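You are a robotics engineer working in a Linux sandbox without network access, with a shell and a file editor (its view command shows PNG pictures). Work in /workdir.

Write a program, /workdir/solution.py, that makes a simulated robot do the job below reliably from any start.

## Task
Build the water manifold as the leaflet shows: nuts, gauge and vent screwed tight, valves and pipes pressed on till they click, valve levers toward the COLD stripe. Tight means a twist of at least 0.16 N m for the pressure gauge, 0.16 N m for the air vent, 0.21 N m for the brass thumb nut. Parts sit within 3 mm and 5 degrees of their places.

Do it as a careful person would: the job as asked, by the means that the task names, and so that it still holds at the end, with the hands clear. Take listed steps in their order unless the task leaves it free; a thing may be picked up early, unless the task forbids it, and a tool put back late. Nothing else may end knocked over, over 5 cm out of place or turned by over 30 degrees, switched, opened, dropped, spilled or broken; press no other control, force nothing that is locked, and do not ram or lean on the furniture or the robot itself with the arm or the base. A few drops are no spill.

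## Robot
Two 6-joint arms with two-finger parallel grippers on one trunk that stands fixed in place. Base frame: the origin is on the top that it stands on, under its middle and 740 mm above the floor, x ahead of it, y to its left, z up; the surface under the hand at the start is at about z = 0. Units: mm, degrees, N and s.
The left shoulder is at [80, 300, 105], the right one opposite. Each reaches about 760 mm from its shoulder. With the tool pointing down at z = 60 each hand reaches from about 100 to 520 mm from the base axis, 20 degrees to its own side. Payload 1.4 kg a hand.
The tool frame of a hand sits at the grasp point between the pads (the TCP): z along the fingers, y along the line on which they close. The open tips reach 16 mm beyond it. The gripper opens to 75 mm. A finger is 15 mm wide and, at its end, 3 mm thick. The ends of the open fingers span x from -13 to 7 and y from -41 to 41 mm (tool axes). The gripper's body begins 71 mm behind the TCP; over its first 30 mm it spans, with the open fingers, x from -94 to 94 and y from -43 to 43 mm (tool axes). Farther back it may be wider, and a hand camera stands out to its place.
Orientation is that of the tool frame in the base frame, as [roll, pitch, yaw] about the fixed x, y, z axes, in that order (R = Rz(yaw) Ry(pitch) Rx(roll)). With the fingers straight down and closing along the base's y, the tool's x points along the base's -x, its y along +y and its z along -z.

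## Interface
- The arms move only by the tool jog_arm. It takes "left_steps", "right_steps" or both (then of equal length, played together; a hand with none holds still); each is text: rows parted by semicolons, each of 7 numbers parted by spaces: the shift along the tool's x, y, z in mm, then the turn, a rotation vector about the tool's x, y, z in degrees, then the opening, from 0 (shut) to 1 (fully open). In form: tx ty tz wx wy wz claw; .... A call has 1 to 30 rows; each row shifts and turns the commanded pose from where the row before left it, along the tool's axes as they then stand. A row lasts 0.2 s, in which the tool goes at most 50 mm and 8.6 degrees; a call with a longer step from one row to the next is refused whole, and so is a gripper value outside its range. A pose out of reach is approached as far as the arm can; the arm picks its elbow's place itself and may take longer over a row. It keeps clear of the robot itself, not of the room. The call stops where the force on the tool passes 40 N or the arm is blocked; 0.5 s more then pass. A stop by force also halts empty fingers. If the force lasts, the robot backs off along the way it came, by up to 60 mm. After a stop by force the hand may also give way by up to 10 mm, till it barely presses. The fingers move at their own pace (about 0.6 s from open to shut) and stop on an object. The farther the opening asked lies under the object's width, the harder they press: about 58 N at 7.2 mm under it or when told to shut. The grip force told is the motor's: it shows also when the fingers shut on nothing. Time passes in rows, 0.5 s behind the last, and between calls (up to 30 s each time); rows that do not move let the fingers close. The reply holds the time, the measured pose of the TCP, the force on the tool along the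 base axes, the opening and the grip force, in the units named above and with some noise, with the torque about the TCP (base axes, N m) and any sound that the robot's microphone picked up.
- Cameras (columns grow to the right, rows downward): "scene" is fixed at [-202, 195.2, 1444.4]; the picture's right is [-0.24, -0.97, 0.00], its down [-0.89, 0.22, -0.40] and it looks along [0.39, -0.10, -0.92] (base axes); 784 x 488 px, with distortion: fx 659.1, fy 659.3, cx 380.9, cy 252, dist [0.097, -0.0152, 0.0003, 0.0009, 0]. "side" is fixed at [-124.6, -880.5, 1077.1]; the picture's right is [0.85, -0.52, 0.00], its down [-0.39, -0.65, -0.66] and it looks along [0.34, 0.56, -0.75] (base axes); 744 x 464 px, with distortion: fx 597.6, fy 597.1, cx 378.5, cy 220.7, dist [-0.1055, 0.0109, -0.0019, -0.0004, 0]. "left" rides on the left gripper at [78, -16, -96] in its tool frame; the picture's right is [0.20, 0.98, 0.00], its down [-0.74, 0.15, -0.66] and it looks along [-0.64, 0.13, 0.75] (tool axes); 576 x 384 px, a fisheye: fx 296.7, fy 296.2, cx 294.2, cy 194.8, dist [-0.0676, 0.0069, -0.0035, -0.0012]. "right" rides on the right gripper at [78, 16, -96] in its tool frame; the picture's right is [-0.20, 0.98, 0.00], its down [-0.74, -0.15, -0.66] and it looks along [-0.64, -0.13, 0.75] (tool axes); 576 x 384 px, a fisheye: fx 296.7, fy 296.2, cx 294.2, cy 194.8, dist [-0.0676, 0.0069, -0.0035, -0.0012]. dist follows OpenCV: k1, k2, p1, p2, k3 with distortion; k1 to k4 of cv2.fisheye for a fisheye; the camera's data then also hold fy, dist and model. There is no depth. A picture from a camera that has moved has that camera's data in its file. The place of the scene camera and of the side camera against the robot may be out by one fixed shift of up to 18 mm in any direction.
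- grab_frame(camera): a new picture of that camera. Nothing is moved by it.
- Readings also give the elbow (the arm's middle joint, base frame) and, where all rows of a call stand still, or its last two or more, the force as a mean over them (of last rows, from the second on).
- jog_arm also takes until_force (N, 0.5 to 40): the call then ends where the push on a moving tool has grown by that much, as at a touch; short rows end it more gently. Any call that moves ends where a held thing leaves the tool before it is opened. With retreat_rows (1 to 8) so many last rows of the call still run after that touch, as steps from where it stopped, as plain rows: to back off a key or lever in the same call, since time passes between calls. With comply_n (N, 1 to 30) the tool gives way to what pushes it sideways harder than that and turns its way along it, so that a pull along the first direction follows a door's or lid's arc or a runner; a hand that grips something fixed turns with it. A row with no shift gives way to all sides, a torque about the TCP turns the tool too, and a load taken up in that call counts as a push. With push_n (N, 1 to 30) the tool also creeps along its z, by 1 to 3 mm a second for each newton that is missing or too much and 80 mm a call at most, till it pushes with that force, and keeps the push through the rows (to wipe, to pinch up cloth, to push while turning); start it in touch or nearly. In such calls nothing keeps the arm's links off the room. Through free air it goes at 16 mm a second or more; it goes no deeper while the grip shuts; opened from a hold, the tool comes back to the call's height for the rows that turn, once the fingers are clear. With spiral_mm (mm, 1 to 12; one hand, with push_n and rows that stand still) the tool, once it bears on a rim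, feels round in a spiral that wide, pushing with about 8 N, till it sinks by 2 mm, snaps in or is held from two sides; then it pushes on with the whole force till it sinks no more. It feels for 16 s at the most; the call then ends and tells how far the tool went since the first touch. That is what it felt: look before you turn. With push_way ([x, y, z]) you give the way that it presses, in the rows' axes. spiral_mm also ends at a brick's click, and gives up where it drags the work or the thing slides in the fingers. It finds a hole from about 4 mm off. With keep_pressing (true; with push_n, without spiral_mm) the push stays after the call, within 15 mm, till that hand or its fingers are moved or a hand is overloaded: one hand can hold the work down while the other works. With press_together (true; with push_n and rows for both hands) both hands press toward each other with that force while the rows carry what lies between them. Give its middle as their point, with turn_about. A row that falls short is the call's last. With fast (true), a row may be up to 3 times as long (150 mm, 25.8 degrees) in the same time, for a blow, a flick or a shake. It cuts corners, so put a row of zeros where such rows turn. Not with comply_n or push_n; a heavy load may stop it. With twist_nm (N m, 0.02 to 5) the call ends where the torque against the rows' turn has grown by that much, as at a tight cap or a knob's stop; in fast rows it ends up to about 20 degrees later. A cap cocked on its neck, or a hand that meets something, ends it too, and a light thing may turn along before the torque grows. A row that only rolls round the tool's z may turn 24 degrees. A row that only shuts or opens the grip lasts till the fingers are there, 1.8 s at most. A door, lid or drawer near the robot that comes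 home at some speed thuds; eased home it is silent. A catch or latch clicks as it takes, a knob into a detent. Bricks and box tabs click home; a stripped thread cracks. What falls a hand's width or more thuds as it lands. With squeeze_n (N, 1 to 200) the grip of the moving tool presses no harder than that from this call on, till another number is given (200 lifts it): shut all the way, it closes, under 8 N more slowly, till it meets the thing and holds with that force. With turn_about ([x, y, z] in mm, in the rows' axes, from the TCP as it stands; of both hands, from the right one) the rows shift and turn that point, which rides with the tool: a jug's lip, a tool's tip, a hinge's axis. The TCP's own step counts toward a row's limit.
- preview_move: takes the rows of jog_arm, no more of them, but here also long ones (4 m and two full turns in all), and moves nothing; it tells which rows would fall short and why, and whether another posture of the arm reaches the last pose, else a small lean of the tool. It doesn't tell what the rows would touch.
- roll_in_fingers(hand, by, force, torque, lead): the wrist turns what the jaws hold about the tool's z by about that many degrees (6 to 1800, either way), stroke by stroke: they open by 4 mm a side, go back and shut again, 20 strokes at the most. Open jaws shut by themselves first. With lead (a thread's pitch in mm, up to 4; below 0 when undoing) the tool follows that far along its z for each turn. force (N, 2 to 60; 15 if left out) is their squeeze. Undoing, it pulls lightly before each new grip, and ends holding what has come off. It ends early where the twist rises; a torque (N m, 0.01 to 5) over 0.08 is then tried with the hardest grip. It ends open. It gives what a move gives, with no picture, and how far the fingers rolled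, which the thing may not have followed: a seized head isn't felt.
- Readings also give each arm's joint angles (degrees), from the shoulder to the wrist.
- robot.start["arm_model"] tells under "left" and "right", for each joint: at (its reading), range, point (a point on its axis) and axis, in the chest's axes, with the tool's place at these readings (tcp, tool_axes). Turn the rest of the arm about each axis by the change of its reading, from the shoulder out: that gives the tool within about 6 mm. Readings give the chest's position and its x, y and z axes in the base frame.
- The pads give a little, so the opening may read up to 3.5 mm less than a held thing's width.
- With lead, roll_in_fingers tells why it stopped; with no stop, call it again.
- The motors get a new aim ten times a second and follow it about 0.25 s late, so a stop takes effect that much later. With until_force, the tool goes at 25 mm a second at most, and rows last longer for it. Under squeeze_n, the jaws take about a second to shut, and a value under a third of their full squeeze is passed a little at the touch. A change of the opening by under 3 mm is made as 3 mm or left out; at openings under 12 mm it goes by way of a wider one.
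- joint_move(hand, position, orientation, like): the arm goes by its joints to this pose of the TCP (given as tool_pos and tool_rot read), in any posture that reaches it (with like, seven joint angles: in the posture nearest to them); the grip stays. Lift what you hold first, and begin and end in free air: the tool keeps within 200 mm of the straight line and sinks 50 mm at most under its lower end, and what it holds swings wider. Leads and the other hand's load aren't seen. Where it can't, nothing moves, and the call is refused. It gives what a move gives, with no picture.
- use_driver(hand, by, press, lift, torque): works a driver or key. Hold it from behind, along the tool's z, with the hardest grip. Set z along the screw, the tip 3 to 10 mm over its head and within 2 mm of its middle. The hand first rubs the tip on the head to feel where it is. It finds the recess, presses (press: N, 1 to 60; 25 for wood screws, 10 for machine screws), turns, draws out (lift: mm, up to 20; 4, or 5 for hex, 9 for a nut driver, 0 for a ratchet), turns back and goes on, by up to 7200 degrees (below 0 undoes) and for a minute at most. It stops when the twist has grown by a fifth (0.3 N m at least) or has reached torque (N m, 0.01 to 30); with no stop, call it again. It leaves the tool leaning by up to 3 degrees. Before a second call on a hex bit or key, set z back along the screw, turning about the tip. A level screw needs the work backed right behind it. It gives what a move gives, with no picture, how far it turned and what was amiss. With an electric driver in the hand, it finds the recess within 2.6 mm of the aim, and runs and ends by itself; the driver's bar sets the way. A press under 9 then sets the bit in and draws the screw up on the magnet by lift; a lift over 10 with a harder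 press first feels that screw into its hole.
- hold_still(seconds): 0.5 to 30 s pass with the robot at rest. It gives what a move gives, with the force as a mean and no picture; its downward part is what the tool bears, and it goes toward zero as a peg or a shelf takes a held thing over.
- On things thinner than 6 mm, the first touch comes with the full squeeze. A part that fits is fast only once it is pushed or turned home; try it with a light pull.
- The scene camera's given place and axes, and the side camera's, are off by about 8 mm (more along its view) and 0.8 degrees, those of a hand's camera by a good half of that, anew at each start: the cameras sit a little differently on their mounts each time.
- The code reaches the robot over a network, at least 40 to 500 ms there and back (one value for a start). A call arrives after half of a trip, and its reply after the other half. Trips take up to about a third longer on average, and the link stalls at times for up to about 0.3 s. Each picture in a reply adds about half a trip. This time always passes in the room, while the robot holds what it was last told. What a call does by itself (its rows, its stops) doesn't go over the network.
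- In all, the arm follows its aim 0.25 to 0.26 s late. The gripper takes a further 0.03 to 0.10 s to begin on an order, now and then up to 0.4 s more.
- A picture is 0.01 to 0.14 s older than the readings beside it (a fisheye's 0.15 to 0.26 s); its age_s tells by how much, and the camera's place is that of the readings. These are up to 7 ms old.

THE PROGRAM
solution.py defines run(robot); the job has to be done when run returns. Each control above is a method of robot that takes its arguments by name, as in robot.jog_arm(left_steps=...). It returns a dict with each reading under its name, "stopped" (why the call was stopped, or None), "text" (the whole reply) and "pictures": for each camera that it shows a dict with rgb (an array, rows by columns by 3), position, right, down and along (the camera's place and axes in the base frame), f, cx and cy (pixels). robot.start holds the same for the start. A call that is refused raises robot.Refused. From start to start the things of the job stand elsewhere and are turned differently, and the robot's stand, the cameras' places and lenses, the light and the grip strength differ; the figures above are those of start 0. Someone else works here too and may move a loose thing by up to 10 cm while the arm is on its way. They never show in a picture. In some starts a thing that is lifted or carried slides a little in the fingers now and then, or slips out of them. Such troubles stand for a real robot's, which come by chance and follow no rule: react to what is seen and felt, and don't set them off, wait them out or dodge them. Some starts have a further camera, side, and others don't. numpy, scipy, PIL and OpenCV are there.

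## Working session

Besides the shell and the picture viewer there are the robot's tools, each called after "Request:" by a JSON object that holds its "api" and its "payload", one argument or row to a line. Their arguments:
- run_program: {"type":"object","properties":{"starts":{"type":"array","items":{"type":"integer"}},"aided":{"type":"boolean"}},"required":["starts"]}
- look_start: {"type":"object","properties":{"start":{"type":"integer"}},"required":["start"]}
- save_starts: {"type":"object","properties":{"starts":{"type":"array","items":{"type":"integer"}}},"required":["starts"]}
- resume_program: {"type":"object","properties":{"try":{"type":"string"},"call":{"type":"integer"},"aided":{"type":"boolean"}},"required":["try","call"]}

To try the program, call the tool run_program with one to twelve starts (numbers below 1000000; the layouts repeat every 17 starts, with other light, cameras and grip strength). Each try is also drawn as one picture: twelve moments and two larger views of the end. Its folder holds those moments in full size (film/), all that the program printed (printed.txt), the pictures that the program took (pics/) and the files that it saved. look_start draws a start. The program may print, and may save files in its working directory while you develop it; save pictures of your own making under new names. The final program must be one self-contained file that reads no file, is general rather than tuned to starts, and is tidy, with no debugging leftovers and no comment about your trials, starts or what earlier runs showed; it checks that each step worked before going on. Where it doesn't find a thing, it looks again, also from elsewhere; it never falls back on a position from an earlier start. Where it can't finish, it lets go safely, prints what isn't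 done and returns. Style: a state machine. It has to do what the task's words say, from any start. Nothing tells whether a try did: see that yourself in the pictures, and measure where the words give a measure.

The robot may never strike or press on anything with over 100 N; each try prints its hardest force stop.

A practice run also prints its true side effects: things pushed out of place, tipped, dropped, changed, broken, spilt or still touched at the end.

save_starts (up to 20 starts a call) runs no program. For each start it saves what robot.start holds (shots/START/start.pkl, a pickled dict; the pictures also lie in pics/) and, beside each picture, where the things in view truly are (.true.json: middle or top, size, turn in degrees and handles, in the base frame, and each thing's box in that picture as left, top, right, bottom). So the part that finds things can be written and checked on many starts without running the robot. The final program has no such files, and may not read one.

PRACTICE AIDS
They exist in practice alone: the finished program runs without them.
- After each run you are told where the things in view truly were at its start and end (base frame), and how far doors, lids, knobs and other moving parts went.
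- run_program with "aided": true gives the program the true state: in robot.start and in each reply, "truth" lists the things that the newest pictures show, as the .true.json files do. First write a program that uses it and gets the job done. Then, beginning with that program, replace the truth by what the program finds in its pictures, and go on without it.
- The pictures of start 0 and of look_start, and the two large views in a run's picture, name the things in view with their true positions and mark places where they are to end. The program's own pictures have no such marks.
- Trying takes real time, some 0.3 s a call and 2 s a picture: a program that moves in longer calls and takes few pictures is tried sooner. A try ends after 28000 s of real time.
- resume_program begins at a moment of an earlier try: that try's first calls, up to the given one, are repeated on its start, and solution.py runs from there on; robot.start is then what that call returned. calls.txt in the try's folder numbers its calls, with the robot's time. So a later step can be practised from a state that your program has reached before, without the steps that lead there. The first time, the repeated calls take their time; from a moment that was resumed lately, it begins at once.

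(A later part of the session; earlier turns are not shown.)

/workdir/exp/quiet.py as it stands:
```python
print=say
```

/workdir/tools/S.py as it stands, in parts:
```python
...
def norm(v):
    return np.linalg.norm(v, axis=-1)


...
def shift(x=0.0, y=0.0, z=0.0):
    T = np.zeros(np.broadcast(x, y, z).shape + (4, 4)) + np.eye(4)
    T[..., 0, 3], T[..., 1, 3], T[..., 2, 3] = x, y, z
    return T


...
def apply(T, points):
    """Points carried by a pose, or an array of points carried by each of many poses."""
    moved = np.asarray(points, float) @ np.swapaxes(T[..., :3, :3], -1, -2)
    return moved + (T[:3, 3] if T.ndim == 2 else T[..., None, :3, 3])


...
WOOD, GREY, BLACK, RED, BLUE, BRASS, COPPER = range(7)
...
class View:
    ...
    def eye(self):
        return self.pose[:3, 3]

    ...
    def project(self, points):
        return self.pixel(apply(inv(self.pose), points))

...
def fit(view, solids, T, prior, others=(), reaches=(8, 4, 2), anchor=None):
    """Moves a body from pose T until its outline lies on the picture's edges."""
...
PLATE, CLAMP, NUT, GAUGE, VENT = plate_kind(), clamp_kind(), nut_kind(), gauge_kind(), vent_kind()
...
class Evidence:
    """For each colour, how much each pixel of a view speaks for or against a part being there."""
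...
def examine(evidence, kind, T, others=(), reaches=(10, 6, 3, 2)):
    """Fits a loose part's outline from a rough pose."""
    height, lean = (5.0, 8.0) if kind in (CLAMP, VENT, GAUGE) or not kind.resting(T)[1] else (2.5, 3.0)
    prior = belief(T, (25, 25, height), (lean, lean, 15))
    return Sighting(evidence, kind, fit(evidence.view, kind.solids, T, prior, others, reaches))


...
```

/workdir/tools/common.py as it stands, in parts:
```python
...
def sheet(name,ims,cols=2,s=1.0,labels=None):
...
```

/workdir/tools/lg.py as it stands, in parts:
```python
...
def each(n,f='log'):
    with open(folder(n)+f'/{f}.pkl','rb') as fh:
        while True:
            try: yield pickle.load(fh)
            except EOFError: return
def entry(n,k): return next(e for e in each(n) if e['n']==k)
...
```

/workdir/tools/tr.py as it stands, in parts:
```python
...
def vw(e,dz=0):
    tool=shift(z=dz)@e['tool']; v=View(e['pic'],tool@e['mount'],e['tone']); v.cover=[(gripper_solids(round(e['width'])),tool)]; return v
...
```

```bash
cd /workdir; cat runs/022_start*/say.txt | awk '/ENTER/{v=($0 ~ /valve/); s=""} v && /peck/{s=$0} v && /exert [23]/{s=s" |"$3" "$7$8" "$11$12} v && /heard/{s=s" SNAP"} v && /pressed/{print s, $3, $6}' | cut -c1-170 | head -80
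```

```text
[1183]    peck [-0.6, -1.0, 10.1] tilt 10 F [2.3, -1.2, 5.5] SNAP |22 91.9]F 21.2] True -1.1]
[1295]    peck [-0.3, 2.0, 12.0] tilt 10 F [3.9, -2.6, 6.1] SNAP |22 88.6]F 20.3] True 1.1]
[1391]    peck [-1.3, 0.0, 12.6] tilt 9 F [3.9, 2.9, 3.4] SNAP |22 92.2]F 20.5] True 1.2]
[1489]    peck [-0.2, 0.1, 12.2] tilt 1 F [4.0, -0.8, 6.5] SNAP |22 93.7]F 22.2] True 1.1]
[1623]    peck [-0.7, -0.5, 11.6] tilt 2 F [2.7, -2.8, 5.4] SNAP |22 93.9]F 20.3] True 1.4]
[1698]    peck [-1.5, -0.2, 12.0] tilt 10 F [2.3, -1.6, 6.0] SNAP |22 92.3]F 22.5] True 0.5]
[1303]    peck [0.1, -0.3, 11.2] tilt 0 F [2.9, -0.4, 5.6] SNAP |22 92.2]F 22.5] True 0.2]
[1398]    peck [-0.4, -0.7, 11.2] tilt 9 F [3.2, 0.1, 6.1] SNAP |22 94.0]F 22.2] True 0.4]
[1537]    peck [-0.7, -0.1, 11.0] tilt 9 F [2.6, -1.5, 5.6] |22 97.2]F 21.3] SNAP |29 91.2]F 24.8] True 0.1]
[1652]    peck [-0.0, -0.5, 11.6] tilt 1 F [0.1, 0.9, 4.1] SNAP |22 94.1]F 22.5] True 0.4]
[1759]    peck [-0.5, -0.9, 11.4] tilt 1 F [2.2, -1.7, 5.6] SNAP |22 92.3]F 21.9] True 0.9]
[1868]    peck [-0.7, -1.0, 12.6] tilt 1 F [2.7, -1.9, 5.5] |22 96.5]F 21.5] SNAP |29 90.7]F 26.4] True 1.7]
[1415]    peck [-0.4, -0.2, 11.0] tilt 0 F [4.2, -0.5, 6.1] SNAP |22 95.4]F 19.4] True 0.1]
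[1490]    peck [0.0, 1.3, 12.6] tilt 0 F [2.5, -2.0, 4.8] |22 91.0]F 24.0] SNAP |29 83.7]F 25.8] True 1.6]
[1583]    peck [-1.3, 0.1, 11.0] tilt 10 F [3.0, -2.5, 5.3] SNAP |22 94.7]F 19.9] True 0.8]
[1705]    peck [-0.6, 1.1, 12.5] tilt 1 F [1.2, -2.1, 6.3] SNAP |22 86.9]F 23.1] True 2.1]
[1840]    peck [-0.6, -0.4, 12.2] tilt 0 F [2.1, -2.0, 5.9] |22 95.7]F 21.1] SNAP |29 89.8]F 25.9] True 1.1]
[1957]    peck [-0.7, -0.9, 12.7] tilt 0 F [2.8, -2.9, 6.0] SNAP |22 94.7]F 21.2] True 2.2]
[1275]    peck [0.5, 1.2, 12.4] tilt 0 F [2.9, -1.8, 4.2] SNAP |22 91.7]F 23.1] True 1.0]
[1363]    peck [0.2, 0.8, 12.1] tilt 1 F [2.4, -1.8, 6.2] |22 97.3]F 23.8] SNAP |29 89.8]F 24.3] True 0.9]
[1573]    peck [0.0, 0.7, 11.3] tilt 1 F [1.0, -1.4, 6.8] SNAP |22 92.0]F 20.9] True 1.2]
[1632]    peck [-0.1, 1.2, 12.4] tilt 1 F [3.2, -0.6, 5.3] SNAP |22 92.5]F 19.4] True 1.8]
[1692]    peck [-0.3, 1.4, 11.9] tilt 2 F [0.2, -0.9, 5.0] SNAP |22 92.5]F 20.6] True 1.1]
[1796]    peck [-0.1, 0.3, 11.8] tilt 1 F [1.8, -0.8, 6.8] |22 93.5]F 21.0] |29 89.2]F 25.7] |36 89.0]F 30.7] False 1.2]
[1164]    peck [-1.3, 0.3, 11.3] tilt 9 F [3.0, -1.2, 6.2] SNAP |22 95.5]F 22.9] True 1.1]
[1411]    peck [-1.3, -0.1, 11.5] tilt 9 F [2.7, -0.4, 5.8] SNAP |22 95.0]F 23.3] True 1.1]
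[1504]    peck [-0.9, 1.8, 10.8] tilt 10 F [-0.8, 1.5, 2.5] SNAP |22 88.4]F 22.3] True -0.2]
[1603]    peck [-0.3, 1.4, 11.9] tilt 1 F [2.2, -0.8, 6.5] SNAP |22 86.7]F 24.3] True 1.4]
[1699]    peck [-1.7, -0.8, 12.3] tilt 9 F [1.1, -0.5, 5.4] SNAP |22 94.4]F 23.3] True 0.7]
[1766]    peck [-1.2, 0.5, 11.9] tilt 9 F [1.8, -1.1, 6.0] SNAP |22 95.0]F 21.5] True 0.6]
[1490]    peck [0.1, -1.5, 11.4] tilt 0 F [1.7, 1.8, 5.0] SNAP |22 92.3]F 19.7] True 0.8]
[1590]    peck [-0.3, -0.6, 10.9] tilt 1 F [1.6, 3.7, 6.6] SNAP |22 92.6]F 20.1] True 0.8]
[1659]    peck [0.0, -1.0, 11.8] tilt 0 F [1.2, 2.2, 7.2] SNAP |22 93.9]F 22.4] True 0.9]
[1732]    peck [0.2, -0.9, 11.5] tilt 0 F [2.4, 1.9, 6.0] SNAP |22 92.1]F 21.0] True 0.8]
[1842]    peck [-0.1, -1.0, 12.8] tilt 0 F [1.3, 1.0, 6.0] |22 95.0]F 20.9] SNAP |29 89.6]F 26.5] True 1.6]
[1983]    peck [0.1, -1.2, 11.1] tilt 2 F [-1.2, -0.1, 5.3] SNAP |22 92.7]F 22.9] True 1.1]
[1192]    peck [1.1, 0.7, 11.8] tilt 2 F [3.7, -0.2, 6.3] SNAP |22 94.4]F 21.3] True 1.4]
[1280]    peck [0.9, 0.7, 12.4] tilt 1 F [1.2, -0.6, 5.9] SNAP |22 93.8]F 22.9] True 2.0]
[1410]    peck [0.7, 0.9, 11.6] tilt 2 F [1.2, -0.4, 3.7] SNAP |22 93.4]F 20.8] True 0.8]
[1475]    peck [1.2, 1.2, 11.6] tilt 1 F [3.5, 0.3, 4.9] SNAP |22 95.3]F 22.9] True 1.0]
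[1587]    peck [1.0, 0.6, 13.0] tilt 1 F [1.8, -0.5, 4.0] SNAP |22 93.1]F 20.9] True 1.6]
[1685]    peck [0.8, 0.4, 12.1] tilt 1 F [2.0, -0.3, 3.9] SNAP |22 94.2]F 21.6] True 1.2]
[1283]    peck [-0.9, -0.3, 11.2] tilt 8 F [3.2, -0.5, 6.2] SNAP |22 90.5]F 21.7] True -0.0]
[1384]    peck [-1.3, -0.1, 11.3] tilt 10 F [2.3, -2.6, 5.1] SNAP |22 92.1]F 22.1] True 0.8]
[1491]    peck [-0.3, -0.0, 11.1] tilt 9 F [4.5, 3.2, 5.7] |22 95.8]F 20.3] SNAP |29 89.1]F 23.2] True 0.7]
[1600]    peck [-0.4, -0.8, 12.1] tilt 1 F [2.7, -0.7, 6.2] |22 95.4]F 21.7] SNAP |29 90.6]F 26.3] True 1.1]
[1681]    peck [-1.1, -0.6, 10.8] tilt 10 F [3.2, -2.0, 6.5] |22 96.0]F 23.3] SNAP |29 88.6]F 25.8] True -0.2]
[1796]    peck [-1.2, 0.1, 10.1] tilt 10 F [2.5, 3.1, 6.7] |22 96.9]F 18.7] SNAP |29 90.4]F 22.6] True 0.0]
[1156]    peck [0.0, -0.9, 11.8] tilt 0 F [1.6, -1.0, 5.6] SNAP |22 93.1]F 21.1] True 1.1]
[1252]    peck [-1.3, -1.1, 11.6] tilt 1 F [2.0, -0.6, 6.2] SNAP |22 93.2]F 20.3] True 1.0]
[1406]    peck [-0.2, -0.8, 10.9] tilt 0 F [2.7, -0.1, 6.7] SNAP |22 95.8]F 22.4] True 0.7]
[1516]    peck [-0.5, -0.8, 12.6] tilt 1 F [2.2, -2.5, 5.1] |22 93.9]F 21.7] SNAP |29 87.2]F 26.0] True 1.7]
[1595]    peck [-0.6, -1.0, 11.3] tilt 1 F [2.3, -2.0, 7.6] SNAP |22 91.8]F 21.2] True 1.2]
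[1686]    peck [-0.7, -1.1, 12.2] tilt 0 F [1.7, -1.4, 6.5] |22 95.1]F 22.5] SNAP |29 90.1]F 25.2] True 1.2]
[1104]    peck [-0.6, -0.4, 11.2] tilt 9 F [2.7, -1.1, 4.8] SNAP |22 90.3]F 20.2] True 0.2]
[1204]    peck [0.2, 1.8, 12.1] tilt 1 F [4.4, -3.4, 6.6] |22 92.3]F 22.1] SNAP |29 85.9]F 26.5] True 1.5]
[1326]    peck [-1.2, 2.2, 11.4] tilt 10 F [4.9, -3.2, 7.8] |22 90.7]F 21.3] SNAP |29 83.7]F 24.9] True 0.8]
[1440]    peck [-0.7, -0.2, 11.4] tilt 1 F [0.6, 0.1, 3.7] SNAP |22 94.7]F 22.3] True 0.9]
[1554]    peck [-0.5, -0.7, 11.9] tilt 1 F [3.2, -1.9, 8.2] SNAP |22 94.2]F 22.2] True 1.6]
[1671]    peck [-0.8, -2.1, 13.2] tilt 9 F [3.2, 4.4, 6.3] |22 87.6]F 23.8] SNAP |29 80.0]F 27.1] True 1.7]
[1466]    peck [-1.6, -0.1, 12.4] tilt 10 F [2.6, -0.5, 4.9] SNAP |22 94.2]F 20.9] True 1.4]
[1536]    peck [-1.2, 0.3, 11.4] tilt 10 F [2.2, -1.4, 5.8] SNAP |22 93.9]F 21.9] True 1.0]
[1598]    peck [-1.8, 0.2, 11.0] tilt 10 F [2.7, -2.8, 6.7] SNAP |22 94.2]F 20.9] True 0.6]
[1703]    peck [-0.3, -0.5, 12.1] tilt 1 F [2.8, -2.1, 7.1] SNAP |22 95.4]F 21.3] True 1.3]
[1818]    peck [-0.4, -0.5, 11.9] tilt 1 F [3.5, -3.0, 6.0] SNAP |22 94.0]F 20.7] True 0.8]
[1922]    peck [-0.6, -0.1, 11.9] tilt 9 F [1.1, -2.0, 4.4] SNAP |22 91.9]F 20.8] True 0.7]
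```

```bash
cd /workdir; awk -F'[][]' '$2>=790' runs/022_start349/say.txt | cut -c1-200 | head -150
```

```text
[797]    ! ['screw_down', 'stroke', 'sweep'] stopped in row 27 (left hand): the torque grew by the amount asked; the commanded pose is now the measured one
[797]    stroke lag 7.4 off [1.3, -0.1, -4.0] w 24.9 turned 2164 M -0.02 {'twist_nm': 0.36} stopped in row 27 (left hand): the torque grew by the amount
[803]    ! ['screw_down', 'stroke', 'sweep'] stopped in row 5 (left hand): the torque grew by the amount asked; the commanded pose is now the measured one
[803]    stroke lag 51.5 off [0.6, 0.2, -3.2] w 25.2 turned 2212 M -0.02 {'twist_nm': 0.36} stopped in row 5 (left hand): the torque grew by the amount 
[808]    ! ['screw_down', 'stroke', 'sweep'] stopped in row 5 (left hand): the torque grew by the amount asked; the commanded pose is now the measured one
[808]    stroke lag 52.1 off [1.6, 1.7, -2.8] w 25.1 turned 2217 M 0.0 {'twist_nm': 0.36} stopped in row 5 (left hand): the torque grew by the amount 
[812]    ! ['screw_down', 'stroke', 'sweep'] stopped in row 5 (left hand): the torque grew by the amount asked; the commanded pose is now the measured one
[812]    stroke lag 52.2 off [1.6, 1.4, -3.5] w 25.1 turned 2221 M -0.05 {'twist_nm': 0.36} stopped in row 5 (left hand): the torque grew by the amount 
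[816] CHECK 4:nut 
[816]    #69 seat [('assembly', 0.61, 934)] [-0.2, 0.3, -0.4, 0.0, -0.0, -0.1]
[816]    placed? fit 0.75 n60 share 0.89 vis 1.00 [0.2, -0.3, -0.1, 0.1, -0.0, -0.1] turned 2225 fast True
[816] INSPECT 7:gauge ([636.5, -99.7, 17.7], 0.42)
[821]    anchor False
[822]    anchor False
[826]   ## Setback the gauge is not made out 
[826] Setback in state INSPECT: the gauge is not made out
[826] RECOVER 7:gauge 
[826] INSPECT 7:gauge ([636.5, -99.7, 17.7], 0.42)
[850] SEARCH right lacking ['gauge'] -> CHOOSE
[856]    anchor False
[860] SEARCH left lacking ['gauge'] -> CHOOSE
[864] SEARCH left lacking ['gauge'] -> CHOOSE
[868] SEARCH left lacking [] -> CHOOSE
[868]    stock red valve [409, 156, 12] 0.68, blue valve [428, 0, 11] 0.58, vent [107, -177, 15] 0.52, red valve [168, -188, 15] 0.61, red valve [579, -218, 11] 0.78, blue valve [447, -76, 11] 0.65, b
[868] PICK 7:gauge ([638.6, -100.3, 17.6], 0.66)
[868]    route right grip 22  tilt 50 finish 50 onward 23
[874]    anchor False
[879] INSPECT 7:gauge ([638.6, -100.3, 17.6], 0.66)
[887]   ## Setback the gauge is not made out 
[887] Setback in state INSPECT: the gauge is not made out
[887] RECOVER 7:gauge 
[887] INSPECT 7:gauge ([638.6, -100.3, 17.6], 0.66)
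[902] SEARCH right lacking ['gauge'] -> CHOOSE
[908] SEARCH right lacking ['gauge'] -> CHOOSE
[908] SEARCH right lacking ['gauge'] -> CHOOSE
[911] SEARCH right lacking ['gauge'] -> CHOOSE
[919] SEARCH right lacking ['gauge'] -> CHOOSE
[923] SEARCH right lacking ['gauge'] -> CHOOSE
[931] SEARCH right lacking ['gauge'] -> CHOOSE
[937]    anchor False
[941] SEARCH left lacking ['gauge'] -> CHOOSE
[946] SEARCH left lacking ['gauge'] -> CHOOSE
[950] SEARCH left lacking ['gauge'] -> CHOOSE
[957]    anchor False
[961] SEARCH right lacking ['gauge'] -> CHOOSE
[970] SEARCH right lacking ['gauge'] -> CHOOSE
[974] SEARCH right lacking ['gauge'] -> CHOOSE
[980]    anchor False
[984] SEARCH left lacking ['gauge'] -> CHOOSE
[989] SEARCH left lacking ['gauge'] -> CHOOSE
[993] SEARCH left lacking ['gauge'] -> CHOOSE
[993] INSPECT 7:gauge ([640.4, -103.6, 17.4], 0.34)
[1002]    anchor False
[1006]   ## Setback the gauge is not made out 
[1006] Setback in state INSPECT: the gauge is not made out
[1006] RECOVER 7:gauge 
[1006] PICK 6:vent ([107.1, -176.5, 15.0], 0.52)
[1006]    route right grip 31  tilt 1 finish 999 onward 41
[1023]    #95 took q0.78 [106.9, -175.1, 14.8] width 28.8 F [-0.6, 0.8, -2.3]
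[1023] CARRY 6:vent 
[1023]    #96 feel 0.68 [1.5, 0.1, -1.8] [-0.1, -0.2, 1.0]
[1023]    stop at [310.0, -308.0, 15.0]
[1028]    #97 feel 0.63 [-0.4, -0.1, 0.4] [0.1, -0.1, -0.6]
[1036] PICK 6:vent ([308.9, -281.4, 15.0], 0.45)
[1036]    route right grip 23  tilt 35 finish 54 onward 22
[1047]    #98 took q0.82 [318.0, -282.4, 16.7] width 28.4 F [-0.6, -1.5, -2.6]
[1047] CARRY 6:vent 
[1047]    #99 feel 0.66 [-0.4, -0.0, -0.6] [0.0, -0.0, -0.4]
[1047]    stop at [410.0, 80.0, 0.0]
[1053]    #100 feel 0.67 [0.2, 0.2, -0.8] [-0.0, 0.9, 0.2]
[1061] PICK 6:vent ([410.2, 79.7, 27.2], 0.45)
[1061]    route left grip 12  tilt 0 finish 1 onward 1
[1066]    anchor False
[1080]    #101 took q0.79 [411.2, 83.2, 28.3] width 28.3 F [0.7, -0.6, -3.0]
[1080] CARRY 6:vent 
[1080]    #102 feel 0.64 [0.7, 0.0, -0.7] [-0.2, -0.2, -0.0]
[1080] ENTER 6:vent 
[1090]    #103 feel 0.61 [0.3, -0.1, -0.4] [-0.1, -0.0, 0.4]
[1090]    #103 seat [('assembly', 0.74, 603), ('red bar', 0.77, 112)] [-0.7, -0.2, -0.3, -0.1, -0.2, 0.1]
[1094]    peck [0.5, 0.1, 6.2] tilt 0 F [2.7, 0.0, 8.1]
[1101]    stroke lag 1.6 off [0.1, 1.0, 1.1] w 28.3 turned 0 M 0.06 {} 
[1102]    screwed on 205.0 [-0.9, 1.8, 5.9]
[1106] CHECK 6:vent 
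[1106]    #104 seat [('assembly', 0.64, 1093), ('red bar', 0.55, 278)] [-0.1, -0.1, -0.1, -0.4, -0.0, -0.1]
[1106]    placed? fit 0.67 n105 share 0.69 vis 1.00 [-0.1, -0.1, 1.3, 0.1, 0.0, -0.1] turned 205 fast False
[1106] FASTEN 6:vent 
[1106]    strokes left tilt 0 span 205.0
[1116]    #105 seat [('assembly', 0.64, 649), ('red bar', 0.41, 156)] [-0.4, -0.0, -0.3, -0.1, -0.2, 0.1]
[1127]    stroke lag 1.3 off [0.2, 0.5, -1.8] w 28.6 turned 205 M 0.12 {'twist_nm': 0.3} 
[1138]    stroke lag 1.0 off [-0.0, 0.4, -1.6] w 28.8 turned 409 M 0.03 {'twist_nm': 0.3} 
[1150]    stroke lag 0.9 off [-0.2, -0.4, -2.2] w 28.8 turned 613 M 0.08 {'twist_nm': 0.3} 
[1161]    stroke lag 1.0 off [0.7, 1.0, -1.3] w 28.6 turned 817 M 0.09 {'twist_nm': 0.3} 
[1173]    stroke lag 2.8 off [1.8, 1.8, -0.0] w 28.3 turned 1021 M 0.28 {'twist_nm': 0.4} 
[1180]    ! ['screw_down', 'stroke', 'sweep'] stopped in row 9 (left hand): the torque grew by the amount asked; the commanded pose is now the measured one
[1180]    stroke lag 44.8 off [0.7, 1.0, 0.3] w 28.8 turned 1074 M -0.19 {'twist_nm': 0.4} stopped in row 9 (left hand): the torque grew by the amount 
[1185]    ! ['screw_down', 'stroke', 'sweep'] stopped in row 4 (left hand): the torque grew by the amount asked; the commanded pose is now the measured one
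[1185]    stroke lag 55.2 off [0.6, -0.2, -0.1] w 28.3 turned 1085 M -0.04 {'twist_nm': 0.4} stopped in row 4 (left hand): the torque grew by the amount 
[1190]    ! ['screw_down', 'stroke', 'sweep'] stopped in row 4 (left hand): the torque grew by the amount asked; the commanded pose is now the measured one
[1190]    stroke lag 55.1 off [0.8, 0.4, -0.6] w 28.3 turned 1086 M -0.02 {'twist_nm': 0.4} stopped in row 4 (left hand): the torque grew by the amount 
[1195]    ! ['screw_down', 'stroke', 'sweep'] stopped in row 4 (left hand): the torque grew by the amount asked; the commanded pose is now the measured one
[1195]    stroke lag 55.2 off [0.8, 0.1, -0.6] w 28.3 turned 1087 M -0.04 {'twist_nm': 0.4} stopped in row 4 (left hand): the torque grew by the amount 
[1199] CHECK 6:vent 
[1199]    #106 seat [('assembly', 0.63, 716), ('red bar', 0.51, 177)] [-0.1, -0.3, -0.1, -0.2, -0.1, -0.0]
[1199]    placed? fit 0.66 n114 share 0.78 vis 1.00 [-0.3, -0.4, 2.4, 0.1, -0.4, -0.3] turned 1088 fast True
[1199] INSPECT 7:gauge ([640.4, -103.6, 17.4], 0.34)
[1204]    anchor False
[1205]    anchor False
[1216] SEARCH right lacking ['gauge'] -> CHOOSE
[1220] SEARCH right lacking ['gauge'] -> CHOOSE
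[1228] SEARCH right lacking ['gauge'] -> CHOOSE
[1231] SEARCH right lacking ['gauge'] -> CHOOSE
[1239] SEARCH right lacking ['gauge'] -> CHOOSE
[1245]    anchor False
[1249] SEARCH left lacking ['gauge'] -> CHOOSE
[1253] SEARCH left lacking ['gauge'] -> CHOOSE
[1253] SEARCH left lacking ['gauge'] -> CHOOSE
[1259] SEARCH left lacking ['gauge'] -> CHOOSE
[1266] SEARCH left lacking [] -> CHOOSE
[1266]    stock red valve [408, 155, 11] 0.79, blue valve [427, 1, 11] 0.69, red valve [169, -188, 11] 0.75, red valve [579, -218, 11] 0.83, blue valve [447, -76, 11] 0.72, blue valve [192, -288, 12] 
[1266] PICK 7:gauge ([638.4, -100.8, 17.4], 0.58)
[1266]    route right grip 21  tilt 45 finish 45 onward 21
[1272]    anchor False
[1276] INSPECT 7:gauge ([638.4, -100.8, 17.4], 0.58)
[1285]   ## Setback the gauge is not made out 
[1285] Setback in state INSPECT: the gauge is not made out
[1285] RECOVER 7:gauge 
[1285] INSPECT 7:gauge ([638.4, -100.8, 17.4], 0.58)
[1302] SEARCH right lacking ['gauge'] -> CHOOSE
[1311] SEARCH right lacking ['gauge'] -> CHOOSE
[1316]    anchor False
[1320] SEARCH left lacking ['gauge'] -> CHOOSE
[1324] SEARCH left lacking ['gauge'] -> CHOOSE
[1329]    anchor False
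[1333] SEARCH right lacking ['gauge'] -> CHOOSE
[1337] SEARCH right lacking ['gauge'] -> CHOOSE
[1342]    anchor False
[1347] SEARCH left lacking ['gauge'] -> CHOOSE
[1351] SEARCH left lacking [] -> CHOOSE
[1351]    stock red valve [408, 155, 11] 0.79, blue valve [428, 0, 11] 0.69, red valve [169, -188, 11] 0.75, red valve [571, -222, 11] 0.50, blue valve [448, -76, 11] 0.72, blue valve [190, -286, 12] 
[1351] PICK 7:gauge ([634.4, -100.2, 17.4], 0.49)
[1351]    route right grip 22  tilt 50 finish 52 onward 22
[1359]    anchor False
[1368] SEARCH right lacking ['gauge'] -> CHOOSE
[1371] SEARCH right lacking ['gauge'] -> CHOOSE
[1376] SEARCH right lacking ['gauge'] -> CHOOSE
[1381]    anchor False
[1384] SEARCH left lacking ['gauge'] -> CHOOSE
[1388] SEARCH left lacking ['gauge'] -> CHOOSE
[1392] SEARCH left lacking ['gauge'] -> CHOOSE
[1397]    anchor False
```

```bash
cd /workdir; cat > tools/t110.py <<'E'
from lg import *
n='022_start349'
ims=[];labs=[]
for e in each(n):
    if 818<e['t']<890 or 1270<e['t']<1290 or 1355<e['t']<1366:
        v=vw(e); uv=v.project(np.array([[634,-102,18.]]))[0]
        im=np.ascontiguousarray(v.rgb.copy())
        cv2.circle(im,(int(uv[0]),int(uv[1])),40,(255,0,255),1)
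        ims.append(im); labs.append(f"{e['n']} t{e['t']:.0f} d{norm(v.eye-[634,-102,18]):.0f} {e['hand']}")
        print(e['n'],round(e['t']),e['hand'],uv.round(),v.eye.round(),[(b[0],b[1][:3,3].round().tolist(),round(b[2],2),b[3]) for b in e['bodies'] if b[0]=='gauge'][-3:])
sheet('a',ims[:12],4,0.65,labs[:12])
E
PYTHONPATH=tools python tools/t110.py
```

```text
Traceback (most recent call last):
  File "/workdir/tools/t110.py", line 1, in <module>
    from lg import *
  File "/workdir/tools/lg.py", line 1, in <module>
    from tr import *
  File "/workdir/tools/tr.py", line 1, in <module>
    import pickle,glob,sys,numpy as np,cv2
ModuleNotFoundError: No module named 'cv2'
```

```bash
cd /workdir; cat src/07_recognition.py
```

```text
# ------------------------------------------------------------------------------- recognition

SPIRAL = np.arange(1500) + 0.5
TUMBLES = turn("z", 222.49 * SPIRAL) @ turn("y", np.degrees(np.arccos(1 - SPIRAL / 750))) @ turn("z", 149.12 * SPIRAL)
NUDGES = np.array([twist([0, 0, 0, *nudge]) for nudge in grid(*[(-7, 0, 7)] * 3)])


def square(size):
    return np.ones((size, size), np.uint8)


def shoulder_range(places):
    return np.minimum(*(norm(places[..., :2] - shoulder(side)[:2]) for side in SIDE.values()))


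def in_workspace(places):
    return (places[..., 0] > 20) & (shoulder_range(places) < 740) & (shoulder_range(places) > 80)


class Evidence:
    """For each colour, how much each pixel of a view speaks for or against a part being there."""

    def __init__(self, view):
        chances = view.chances.copy()
        brass = cv2.add(view.chances[..., BRASS], view.chances[..., COPPER] // 2)
        chances[..., BRASS] = cv2.morphologyEx(brass, cv2.MORPH_CLOSE, square(5))
        chances[..., RED:COPPER] = cv2.dilate(chances[..., RED:COPPER], square(3))
        chances = chances / np.float32(255)
        self.view, self.wood = view, chances[..., WOOD]
        self.votes = 1.4 * chances - 0.4 - 0.6 * self.wood[..., None] * (1 - chances)
        self.votes[..., GREY] += 0.5 * self.wood + 0.3 * chances[..., BLACK]
        shade = sigmoid((view.tone[2] - 0.7 - np.log(view.rgb[..., 1] + np.float32(4))) / 0.1)
        self.votes[..., BLACK] = np.maximum(self.votes[..., BLACK], 1.2 * shade * self.wood - 1)
        self.open = view.inside(np.moveaxis(np.indices(self.wood.shape)[::-1], 0, -1), 1)
        self.hide(~self.open | view.mask(view.cover, 4))
        self.backed, self.depths = np.zeros_like(self.open), None

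    def hide(self, mask):
        self.open &= ~mask
        self.votes[mask] = 0

    def explain(self, bodies):
        """Takes known bodies for a background, on and behind which parts may lie."""
        view, self.backed = self.view, self.view.mask(bodies, 2)
        metal = view.chances[..., GREY:RED] / np.float32(255) * (self.backed & self.open)[..., None]
        self.votes[..., RED:] -= 0.6 * metal.sum(-1, keepdims=True) * (self.votes[..., RED:] < 0)
        self.votes[..., BLACK] -= 0.6 * metal[..., 0]
        for colour in range(GREY, COPPER + 1):
            own = view.mask([([solid for solid in solids if solid.colour == colour], T) for solids, T in bodies], 3)
            self.votes[own, colour] = np.minimum(self.votes[own, colour], 0)
        depths, coarse = np.full(self.open[::3, ::3].shape, 1e9, np.float32), np.argwhere(self.backed[1::3, 1::3])
        depths[tuple(coarse.T)] = cast(bodies, view.eye, view.rays(3 * coarse[:, ::-1] + 1))[0]
        self.depths = cv2.dilate(depths, square(3))

    def is_backed(self, uv):
        return self.view.inside(uv, 0) and self.backed[int(uv[1]), int(uv[0])]

    def seeds(self, colour, reach):
        """Pixel places spread over the patches of one colour that lie on the table within reach."""
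        patch = (self.votes[..., colour] > 0.2).astype(np.uint8)
        if colour in (BLACK, GREY):
            patch = cv2.morphologyEx(cv2.morphologyEx(patch, cv2.MORPH_CLOSE, square(3)), cv2.MORPH_OPEN, square(3))
        _, labels, stats, centres = cv2.connectedComponentsWithStats(patch)
        sizes = norm(self.view.on_level(centres, 15.0) - self.view.eye) / self.view.focal[0]
        found = []
        for k in np.flatnonzero(stats[1:, 4] * sizes[1:] ** 2 > (80 if colour in NAMES else 150)) + 1:
            pixels = np.argwhere(labels == k)[:, ::-1].astype(np.float32)
            count = int(len(pixels) * sizes[k] ** 2 / 900)
            found.append(centres[k])
            if 1 < count < min(9, len(pixels)):
                cv2.setRNGSeed(0)
                found += list(cv2.kmeans(pixels, count, None, (3, 8, 1.0), 1, cv2.KMEANS_PP_CENTERS)[2])
        found = np.array(found, float).reshape(-1, 2)
        places = self.view.on_level(found, 15.0)
        return found[(self.view.rays(found)[:, 2] < -0.3) & in_workspace(places)
                     & (norm(places - self.view.eye) < reach)]

    def weigh(self, kind, poses, offsets=np.zeros((1, 2)), most=220):
        """For each pose and each shift in the picture: the area that speaks for it, shows, and faces us."""
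        step = slice(None, None, max(1, len(kind.skin.points) // most))
        skin, view = kind.skin, self.view
        points = apply(poses, skin.points[step])
        facing = (skin.normals[step] @ np.swapaxes(poses[:, :3, :3], 1, 2) * unit(view.eye - points)).sum(-1)
        weights = np.maximum(facing, 0) * skin.areas[step] * step.step
        if kind.radius < 50:
            ways = (apply(inv(poses), [view.eye])[:, 0] - kind.middle) @ Skin.WAYS.T
            weights *= np.array([skin.exposed(int(way))[step] for way in ways.argmax(1)])
        uv = (view.project(points)[:, None] + offsets[:, None] + 0.5).astype(np.int32)
        rows, columns = np.clip(uv[..., 1], 0, len(self.open) - 1), np.clip(uv[..., 0], 0, self.open.shape[1] - 1)
        counted = weights[:, None]
        if self.depths is not None:
            counted = counted * (norm(points - view.eye)[:, None] < self.depths[rows // 3, columns // 3] + 8)
        votes = (self.votes[rows, columns, skin.colours[step]] * counted).sum(-1)
        return votes, (self.open[rows, columns] * counted).sum(-1), weights.sum(-1)

    def guess(self, kind, seed, mark, rest):
        """The best pose of one rest that puts a mark near a seed, its votes, and their share of its area."""
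        upright = abs(rest[2, 2]) > 0.99
        yaws = np.arange(0, 1 if kind.round and upright else 180 if kind is CLAMP else 360, kind.yaw_step)
        poses = turn("z", yaws) @ rest
        marks = apply(poses, [mark])[:, 0]
        place = self.view.on_level(seed, marks[0, 2])
        poses[:, :3, 3] += place - marks
        stride = 5.0 * self.view.focal[0] / norm(place - self.view.eye)
        for steps in ((-1, 0, 1), (-1.8, -1.2, -0.6, 0, 0.6, 1.2, 1.8)):
            offsets = grid(steps, steps) * stride
            votes, shown, whole = self.weigh(kind, poses, offsets)
            poses, (i, j) = poses[np.argsort(-votes.max(1))[:3]], np.unravel_index(votes.argmax(), votes.shape)
        moved = self.view.on_level(seed + offsets[j], place[2]) - place
        return shift(*moved) @ poses[0], votes[i, j], votes[i, j] / max(shown[i, j], 0.6 * whole[i])

    def tumbled(self, kind, seed, mark, heights):
        """The likeliest poses with a mark near a seed of a part that has fallen on or against other things."""
        places = self.view.on_level(seed, np.arange(5.0, 90, 6))
        stride = 5.0 * self.view.focal[0] / norm(places[3] - self.view.eye)
        turns, hull = TUMBLES, thinned(kind.hull, 13) - mark
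        for steps in ((-1.2, 0, 1.2), (-1.8, -1.2, -0.6, 0, 0.6, 1.2, 1.8)):
            points, offsets = apply(turns, hull)[:, None] + places[:, None], grid(steps, steps) * stride
            lowest = places[((points[..., 2] - heights[cells(points[..., :2])]).min(-1) > -4).argmax(1)]
            poses = shift(*lowest.T) @ turns @ shift(*np.negative(mark))
            votes = self.weigh(kind, poses, offsets, 110)[0]
            order = np.argsort(-votes.max(1))
            turns = (NUDGES[:, None] @ turns[order[:12]]).reshape(-1, 4, 4)
        found = []
        for k in order[:80]:
            T = shift(*(self.view.on_level(seed + offsets[votes[k].argmax()], lowest[k, 2]) - lowest[k])) @ poses[k]
            if len(found) < 4 and all(norm((T - other @ kind.likenesses)[:, :3, :3]).max(1).min() > 0.3
                                      for other in found):
                found.append(T)
        return found

    def on_wood(self, kind, T):
        """Whether a thing is ringed by the table, which the pictures on the leaflet are not."""
        around = self.view.project(ring(kind.radius + 12, 0, 36, apply(T, kind.middle)))
        known = self.view.inside(around) & (sample(np.uint8(self.open & ~self.backed), around[None])[0] > 0)
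        return known.sum() < 10 or sample(self.wood, around[None])[0, known].mean() > 0.3


class Sighting:
    """A part's fitted pose in a view, and how well the colours there bear it out.

    On the bare metal of the plate a part is mirrored and shaded, so that less of its outline shows.
    """

    def __init__(self, evidence, kind, found):
        self.kind, self.fit, self.pose = kind, found, found.pose
        self.centre = apply(found.pose, kind.middle)
        self.support, shown, whole = (float(x.flat[0]) for x in evidence.weigh(kind, found.pose[None], most=600))
        self.visible, self.share = shown / whole, self.support / max(shown, 0.5 * whole)
        nearness = min(1.0, (240 / norm(self.centre - evidence.view.eye)) ** 0.7)
        self.refuted = self.visible > 0.6 and self.share < 0.15 - 1.2 * (1 - nearness)
        self.quality = found.score * np.clip(self.share / 0.55, 0, 1) * min(1.0, 0.3 + self.visible) * nearness
        mirrored = kind is not CLAMP and self.share > 0.75 and evidence.is_backed(evidence.view.project(self.centre))
        self.clear = self.share > 0.38 and found.score > (0.28 if mirrored else 0.45)

    @property
    def worth(self):
        return self.support * self.fit.score ** 2

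    def confirms(self, part):
        """Whether this is a known part for sure. One that has just been set down needs less to show for it."""
        distance = norm(self.centre - part.centre)
        if part.handled and distance < 7:
            return self.share > 0.38 and self.fit.score > 0.36
        return self.share > 0.42 and self.fit.score > 0.6 and (part.kind is not CLAMP or distance < 7)


def examine(evidence, kind, T, others=(), reaches=(10, 6, 3, 2)):
    """Fits a loose part's outline from a rough pose."""
    height, lean = (5.0, 8.0) if kind in (CLAMP, VENT, GAUGE) or not kind.resting(T)[1] else (2.5, 3.0)
    prior = belief(T, (25, 25, height), (lean, lean, 15))
    return Sighting(evidence, kind, fit(evidence.view, kind.solids, T, prior, others, reaches))


def fit_plate(view, solids, T):
    """Fits the plate, with what is on it, from a pose that may be a few centimetres off."""
    poses, offsets = T @ turn("z", np.arange(-8, 9, 2.0)), grid(*[np.arange(-48, 49, 4.0)] * 2)
    votes = Evidence(view).weigh(PLATE, poses, offsets, 300)[0]
    i, j = np.unravel_index(votes.argmax(), votes.shape)
    T = shift(*(view.on_level(view.project(T[:3, 3]) + offsets[j], T[2, 3]) - T[:3, 3])) @ poses[i]
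    return fit(view, solids, T, belief(T, 30, 6), reaches=(25, 14, 8, 5, 3, 2, 2))


def recognise(evidence, kinds, others=(), reach=2500.0, fallen=(), heights=None):
    """All parts of these kinds that a view shows, the clearest first. They are hidden in the evidence.

    Parts of the fallen kinds may lie anyhow on these heights, but are rather taken to lie as usual,
    on the table or on the plate.
    """
    tried, sightings, view = [], [], evidence.view
    for colour in sorted({colour for kind in kinds for colour, _ in kind.marks}):
        marks = [(kind, mark) for kind in kinds for c, mark in kind.marks if c == colour]
        for seed in evidence.seeds(colour, reach):
            place = view.on_level(seed, 15.0)
            levels = (PLATE_TOP, BAR_TOP) if evidence.is_backed(seed) else (0.0,)
            guesses = [(kind, *evidence.guess(kind, seed, mark, shift(z=level) @ rest)) for kind, mark in marks
                       for rest in kind.rests for level in levels[:1 + (kind is CLAMP)]]
            guesses = sorted((g for g in guesses if g[3] > 0.25), key=lambda g: -g[2])
            starts = [(*g[:2], 1.0) for k, g in enumerate(guesses) if k < 3 or g[0] in fallen]
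            if norm(place - view.eye) < 420:
                starts += [(kind, T, 0.85) for kind, mark in marks if kind in fallen
                           for T in evidence.tumbled(kind, seed, mark, heights)]
            for kind, T, credit in starts:
                if not any(kind is other and max(gap(T, pose)) < 6 for other, pose in tried):
                    tried.append((kind, T))
                    sightings.append((credit, examine(evidence, kind, T, others, (8, 5, 3, 2))))
    found = []
    for _, sighting in sorted(sightings, key=lambda each: -each[0] * each[1].worth):
        sighting = Sighting(evidence, sighting.kind, sighting.fit)
        if sighting.clear and evidence.on_wood(sighting.kind, sighting.pose):
            found.append(sighting)
            evidence.hide(view.mask([(sighting.kind.solids, sighting.pose)], 2))
    return found


def spot_plate(views):
    """The plate's rough pose from the view that shows it best, or None."""
    found = [sighting for view in views for sighting in recognise(Evidence(view), [PLATE])]
    return levelled(max(found, key=lambda sighting: sighting.worth).pose) if found else None
```

```bash
cd /workdir; echo $PYTHONPATH; python tools/t110.py
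```

```text
70 826 right [286. 111.] [ 594. -117.  213.] [('gauge', [634.0, -103.0, 2.0], 0.63, 129), ('gauge', [634.0, -103.0, 2.0], 0.64, 124)]
71 838 right [288. 114.] [ 592. -210.  184.] [('gauge', [476.0, -141.0, 24.0], 0.07, 44), ('gauge', [483.0, -152.0, 32.0], 0.02, 62), ('gauge', [476.0, -144.0, 24.0], 0.03, 50)]
72 850 right [392. 102.] [ 511. -150.  345.] [('gauge', [585.0, 84.0, 9.0], 0.29, 14), ('gauge', [636.0, -102.0, 1.0], 0.8, 48)]
73 860 left [581.  15.] [198. 452. 281.] [('gauge', [127.0, 797.0, 9.0], 0.0, 32), ('gauge', [118.0, 811.0, 20.0], 0.0, 40)]
74 864 left [325. -69.] [359. 376. 352.] [('gauge', [756.0, 316.0, 20.0], 0.12, 40), ('gauge', [813.0, 289.0, 10.0], 0.18, 28), ('gauge', [774.0, 288.0, 20.0], 0.18, 29)]
75 868 left [335. 166.] [466. -82. 370.] [('gauge', [602.0, 90.0, 9.0], 0.17, 44), ('gauge', [580.0, 68.0, 0.0], 0.22, 29), ('gauge', [604.0, 104.0, 20.0], 0.12, 33)]
76 879 right [293.   0.] [ 525. -158.  100.] [('gauge', [636.0, -104.0, 1.0], 0.78, 91), ('gauge', [678.0, -81.0, 10.0], 0.07, 138), ('gauge', [635.0, -104.0, 1.0], 0.77, 90)]
77 887 right [286. 115.] [ 594. -115.  213.] [('gauge', [634.0, -104.0, 1.0], 0.63, 129), ('gauge', [634.0, -104.0, 2.0], 0.62, 129)]
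117 1276 right [299.   9.] [ 541. -194.  114.] [('gauge', [637.0, -104.0, 1.0], 0.71, 90), ('gauge', [637.0, -104.0, 1.0], 0.71, 89)]
118 1285 right [287. 112.] [ 595. -117.  209.] [('gauge', [634.0, -103.0, 2.0], 0.6, 133), ('gauge', [634.0, -103.0, 2.0], 0.6, 133)]
128 1363 right [274.   4.] [513. -98. 101.] [('gauge', [635.0, -105.0, 1.0], 0.49, 93)]
```

View /workdir/v/a.png

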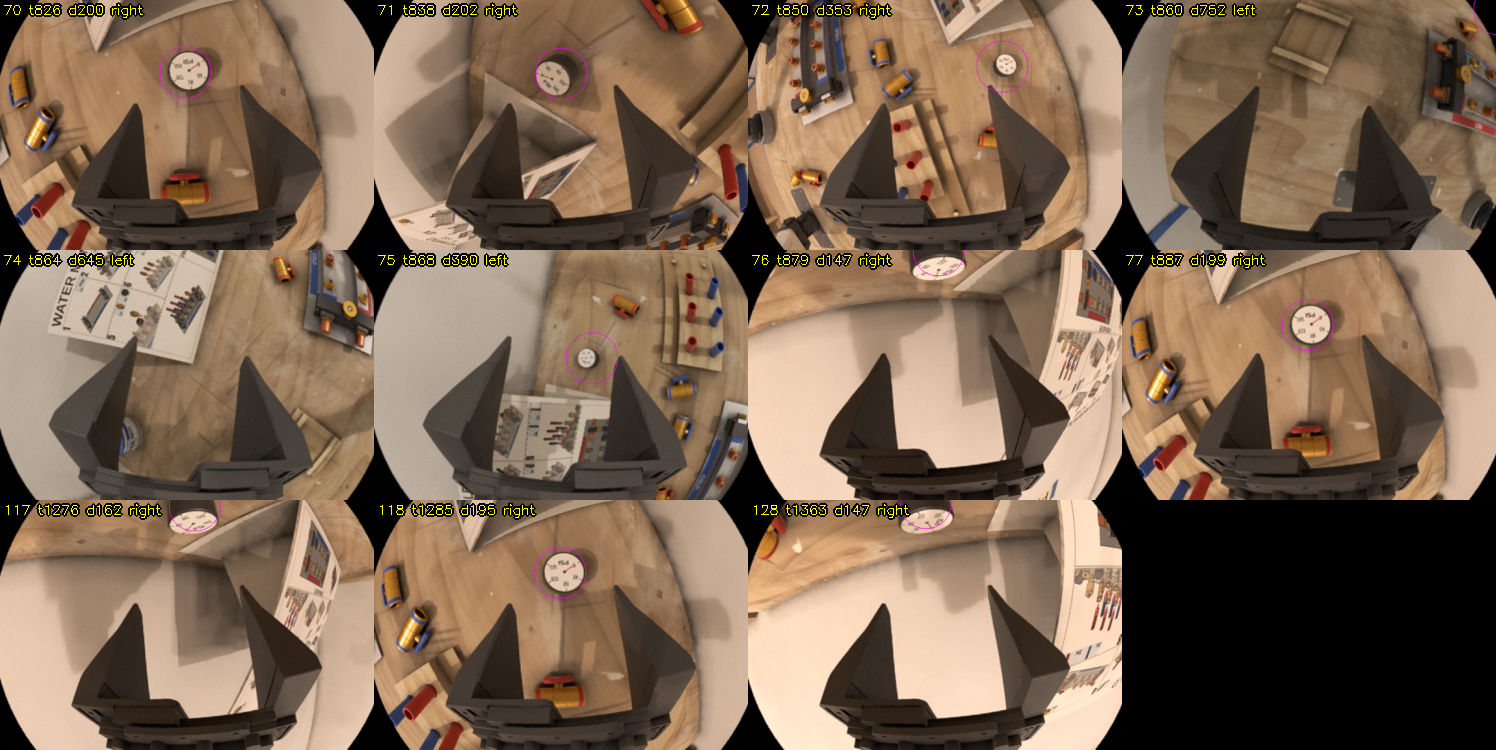

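```bash
cd /workdir; sed -n 1,140p src/03_vision.py
```

```text
# ------------------------------------------------------------------------------------ vision

WOOD, GREY, BLACK, RED, BLUE, BRASS, COPPER = range(7)


def sigmoid(x):
    return 1 / (1 + np.exp(np.clip(-x, -30, 30)))


def wood_tone(pictures):
    """The table's tint and brightness, against which all colours are judged."""
    small = [cv2.GaussianBlur(rgb, (0, 0), 1.5)[::4, ::4].reshape(-1, 3) for rgb in pictures]
    r, g, b = np.log(np.vstack(small).astype(np.float32) + 4).T
    warmth = 0.5 * (r - g) - 0.86 * (b - g)
    wood = (g > 3.9) & (warmth > 0.17) & (warmth < 0.55) & (r - g < 0.35)
    return np.median(np.c_[r - g, b - g, g][wood if wood.any() else slice(None)], 0)


def classify(rgb, tone):
    """For each pixel, how likely each of the seven colours is."""
    r, g, b = np.moveaxis(np.log(cv2.GaussianBlur(rgb.astype(np.float32), (0, 0), 0.6) + 4), -1, 0)
    u, v, light = r - g - tone[0], b - g - tone[1], g - tone[2]
    cool, hue = -0.5 * u + 0.86 * v, np.degrees(np.arctan2(-v, u))
    warm = sigmoid((np.maximum(np.maximum(u, -v), 0.75 * (u - v)) - 0.25) / 0.04)
    red, brass = sigmoid((26 - hue) / 4), sigmoid((hue - 63) / 3)
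    blue = (1 - warm) * sigmoid((cool - 0.52) / 0.06)
    dark = sigmoid((-0.5 - light) / 0.1)
    rest = 1 - warm - blue
    neutral = rest * sigmoid((cool - 0.1 + 0.05 * dark) / 0.025)
    return np.stack([rest - neutral, neutral * (1 - dark), neutral * dark, warm * red, blue,
                     warm * brass, warm * (1 - red) * (1 - brass)], -1)


def sample(image, uv):
    """Bilinear values of an image at a two-dimensional array of pixel places."""
    uv = uv.astype(np.float32)
    return cv2.remap(image, uv[..., 0], uv[..., 1], cv2.INTER_LINEAR,
                     borderMode=cv2.BORDER_REPLICATE)


def given_pose(picture):
    u, _, v = np.linalg.svd(np.array([picture[k] for k in ("right", "down", "along")]).T)
    T = shift(*picture["position"])
    T[:3, :3] = u @ v
    return T


class View:
    """A picture with its lens, its pose and the bodies that hide things in it."""

    def __init__(self, picture, pose, tone):
        self.rgb, self.pose, self.tone, self.cover = picture["rgb"], pose, tone, []
        self.focal = np.array([picture["f"], picture.get("fy", picture["f"])])
        self.centre = np.array([picture["cx"], picture["cy"]])
        self.fisheye = picture.get("model") == "fisheye"
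        self.dist = np.array(picture.get("dist", [0] * 5), float)
        self.set_colours(classify(self.rgb, tone))

    def set_colours(self, chances):
        self.chances = (255 * chances + 0.5).clip(0, 255).astype(np.uint8)
        self.layers = [np.ascontiguousarray(c) for c in np.split(self.chances, [4], -1)]

    @property
    def eye(self):
        return self.pose[:3, 3]

    def pixel(self, X):
        """Pixel places of points in the camera's frame."""
        x, y, z, k = X[..., 0], X[..., 1], X[..., 2], self.dist
        if self.fisheye:
            r = np.hypot(x, y) + 1e-9
            t = np.arctan2(r, z)
            s = np.minimum(t * t, 2.0)
            gain = t * (1 + s * (k[0] + s * (k[1] + s * (k[2] + s * k[3])))) / r
            return np.stack([x * gain, y * gain], -1) * self.focal + self.centre
        x, y = x / np.maximum(z, 1e-3), y / np.maximum(z, 1e-3)
        s = np.minimum(x * x + y * y, 2.0)
        gain = 1 + s * (k[0] + s * (k[1] + s * k[4]))
        return np.stack([x * gain + 2 * k[2] * x * y + k[3] * (s + 2 * x * x),
                         y * gain + 2 * k[3] * x * y + k[2] * (s + 2 * y * y)],
                        -1) * self.focal + self.centre

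    def project(self, points):
        return self.pixel(apply(inv(self.pose), points))

    def rays(self, uv):
        """World directions through pixel places."""
        m, k = (np.asarray(uv, float) - self.centre) / self.focal, self.dist
        if self.fisheye:
            t = d = norm(m)[..., None] + 1e-9
            for _ in range(8):
                s = np.minimum(t * t, 2.0)
                t = d / (1 + s * (k[0] + s * (k[1] + s * (k[2] + s * k[3]))))
            X = np.concatenate([m / d * np.sin(t), np.cos(t)], -1)
        else:
            X = np.concatenate([m, np.ones_like(m[..., :1])], -1)
            for _ in range(12):
                X[..., :2] += (uv - self.pixel(X)) / self.focal
        return unit(X) @ self.pose[:3, :3].T

    def on_level(self, uv, z):
        d = self.rays(uv)
        return self.eye + d * ((z - self.eye[2]) / np.minimum(d[..., 2], -0.02))[..., None]

    def inside(self, uv, pad=3):
        height, width = self.rgb.shape[:2]
        ok = ((uv > pad) & (uv < np.array([width, height]) - 1 - pad)).all(-1)
        return ok & (norm(uv - self.centre) < 281 - pad) if self.fisheye else ok

    def colours(self, uv):
        return np.concatenate([sample(layer, uv) for layer in self.layers], -1) / np.float32(255)

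    def mask(self, bodies, grow=0):
        """The pixels that some bodies cover."""
        out = np.zeros(self.rgb.shape[:2], np.uint8)
        for solids, T in bodies:
            seen = inv(self.pose) @ T
            for solid in solids:
                for piece in solid.pieces:
                    X = apply(seen, piece)
                    X = X[X[:, 2] > 0.1 * norm(X)]
                    if len(X) > 2:
                        corners = cv2.convexHull(self.pixel(X).round().astype(np.int32))
                        cv2.fillConvexPoly(out, corners, 1)
        return cv2.dilate(out, np.ones((2 * grow + 1,) * 2, np.uint8)) > 0

    def edges(self, uv, outline, reach):
        """How far along its normal each outline point's edge lies, and how clear that edge is."""
        normal, rows = outline.normal, np.arange(len(uv))
        stride, width = max(1.0, reach / 10), 3
        half = int(np.ceil(reach / stride))
        along = (np.arange(-half - width, half + width) + 0.5) * stride
        chance = self.colours(uv[:, None] + normal[:, None] * along[:, None])
        inner = chance[rows, :, outline.inner]
        outer = np.where(outline.outer[:, None] < 0, 1 - inner,
                         0.7 * chance[rows, :, outline.outer] + 0.3 * (1 - inner))
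        total = np.pad(np.cumsum(inner - outer, 1), ((0, 0), (1, 0)))
        step = (2 * total[:, width:-width] - total[:, :-2 * width] - total[:, 2 * width:]) / (2 * width)
```

```bash
cd /workdir; cat > tools/t111.py <<'E'
from lg import *
ims=[];labs=[]
PAL=np.array([[190,150,100],[255,255,255],[0,0,0],[255,0,0],[0,0,255],[255,220,0],[255,120,40]])
print(WOOD,GREY,BLACK,RED,BLUE,BRASS,COPPER)
for n,k in (('022_start349',70),('022_start349',71),('022_start349',72),('022_start349',76)):
    e=entry(n,k); v=vw(e); ev=Evidence(v)
    s=examine(ev,GAUGE,shift(634,-103,0))
    uv=v.project(apply(s.pose,[[0,0,35.]]))[0]; x,y=uv.astype(int); y=max(y,60)
    print(k,'tone',np.round(v.tone,2),'score',round(s.fit.score,2),'share',round(s.share,2),'vis',round(s.visible,2),'rgb',np.median(v.rgb[int(uv[1])-0:int(uv[1])+8,x-8:x+8].reshape(-1,3),0))
    cl=(v.chances/255.)@PAL
    for im in (v.rgb,cl.clip(0,255).astype(np.uint8)):
        ims.append(cv2.resize(np.ascontiguousarray(im[y-60:y+60,x-80:x+80]),None,fx=2.4,fy=2.4,interpolation=cv2.INTER_NEAREST)); labs.append(str(k))
sheet('a',ims,4,1,labs)
E
python tools/t111.py
```

```text
0 1 2 3 4 5 6
70 tone [ 0.21 -0.21  4.89] score 0.64 share 0.33 vis 1.0 rgb [217. 191. 168.]
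71 tone [ 0.21 -0.21  4.89] score 0.3 share -0.09 vis 1.0 rgb [188.  161.  135.5]
72 tone [ 0.21 -0.21  4.89] score 0.8 share 0.29 vis 1.0 rgb [245.  215.5 191. ]
76 tone [ 0.21 -0.21  4.89] score 0.77 share 0.28 vis 0.61 rgb [255. 223. 197.]
```

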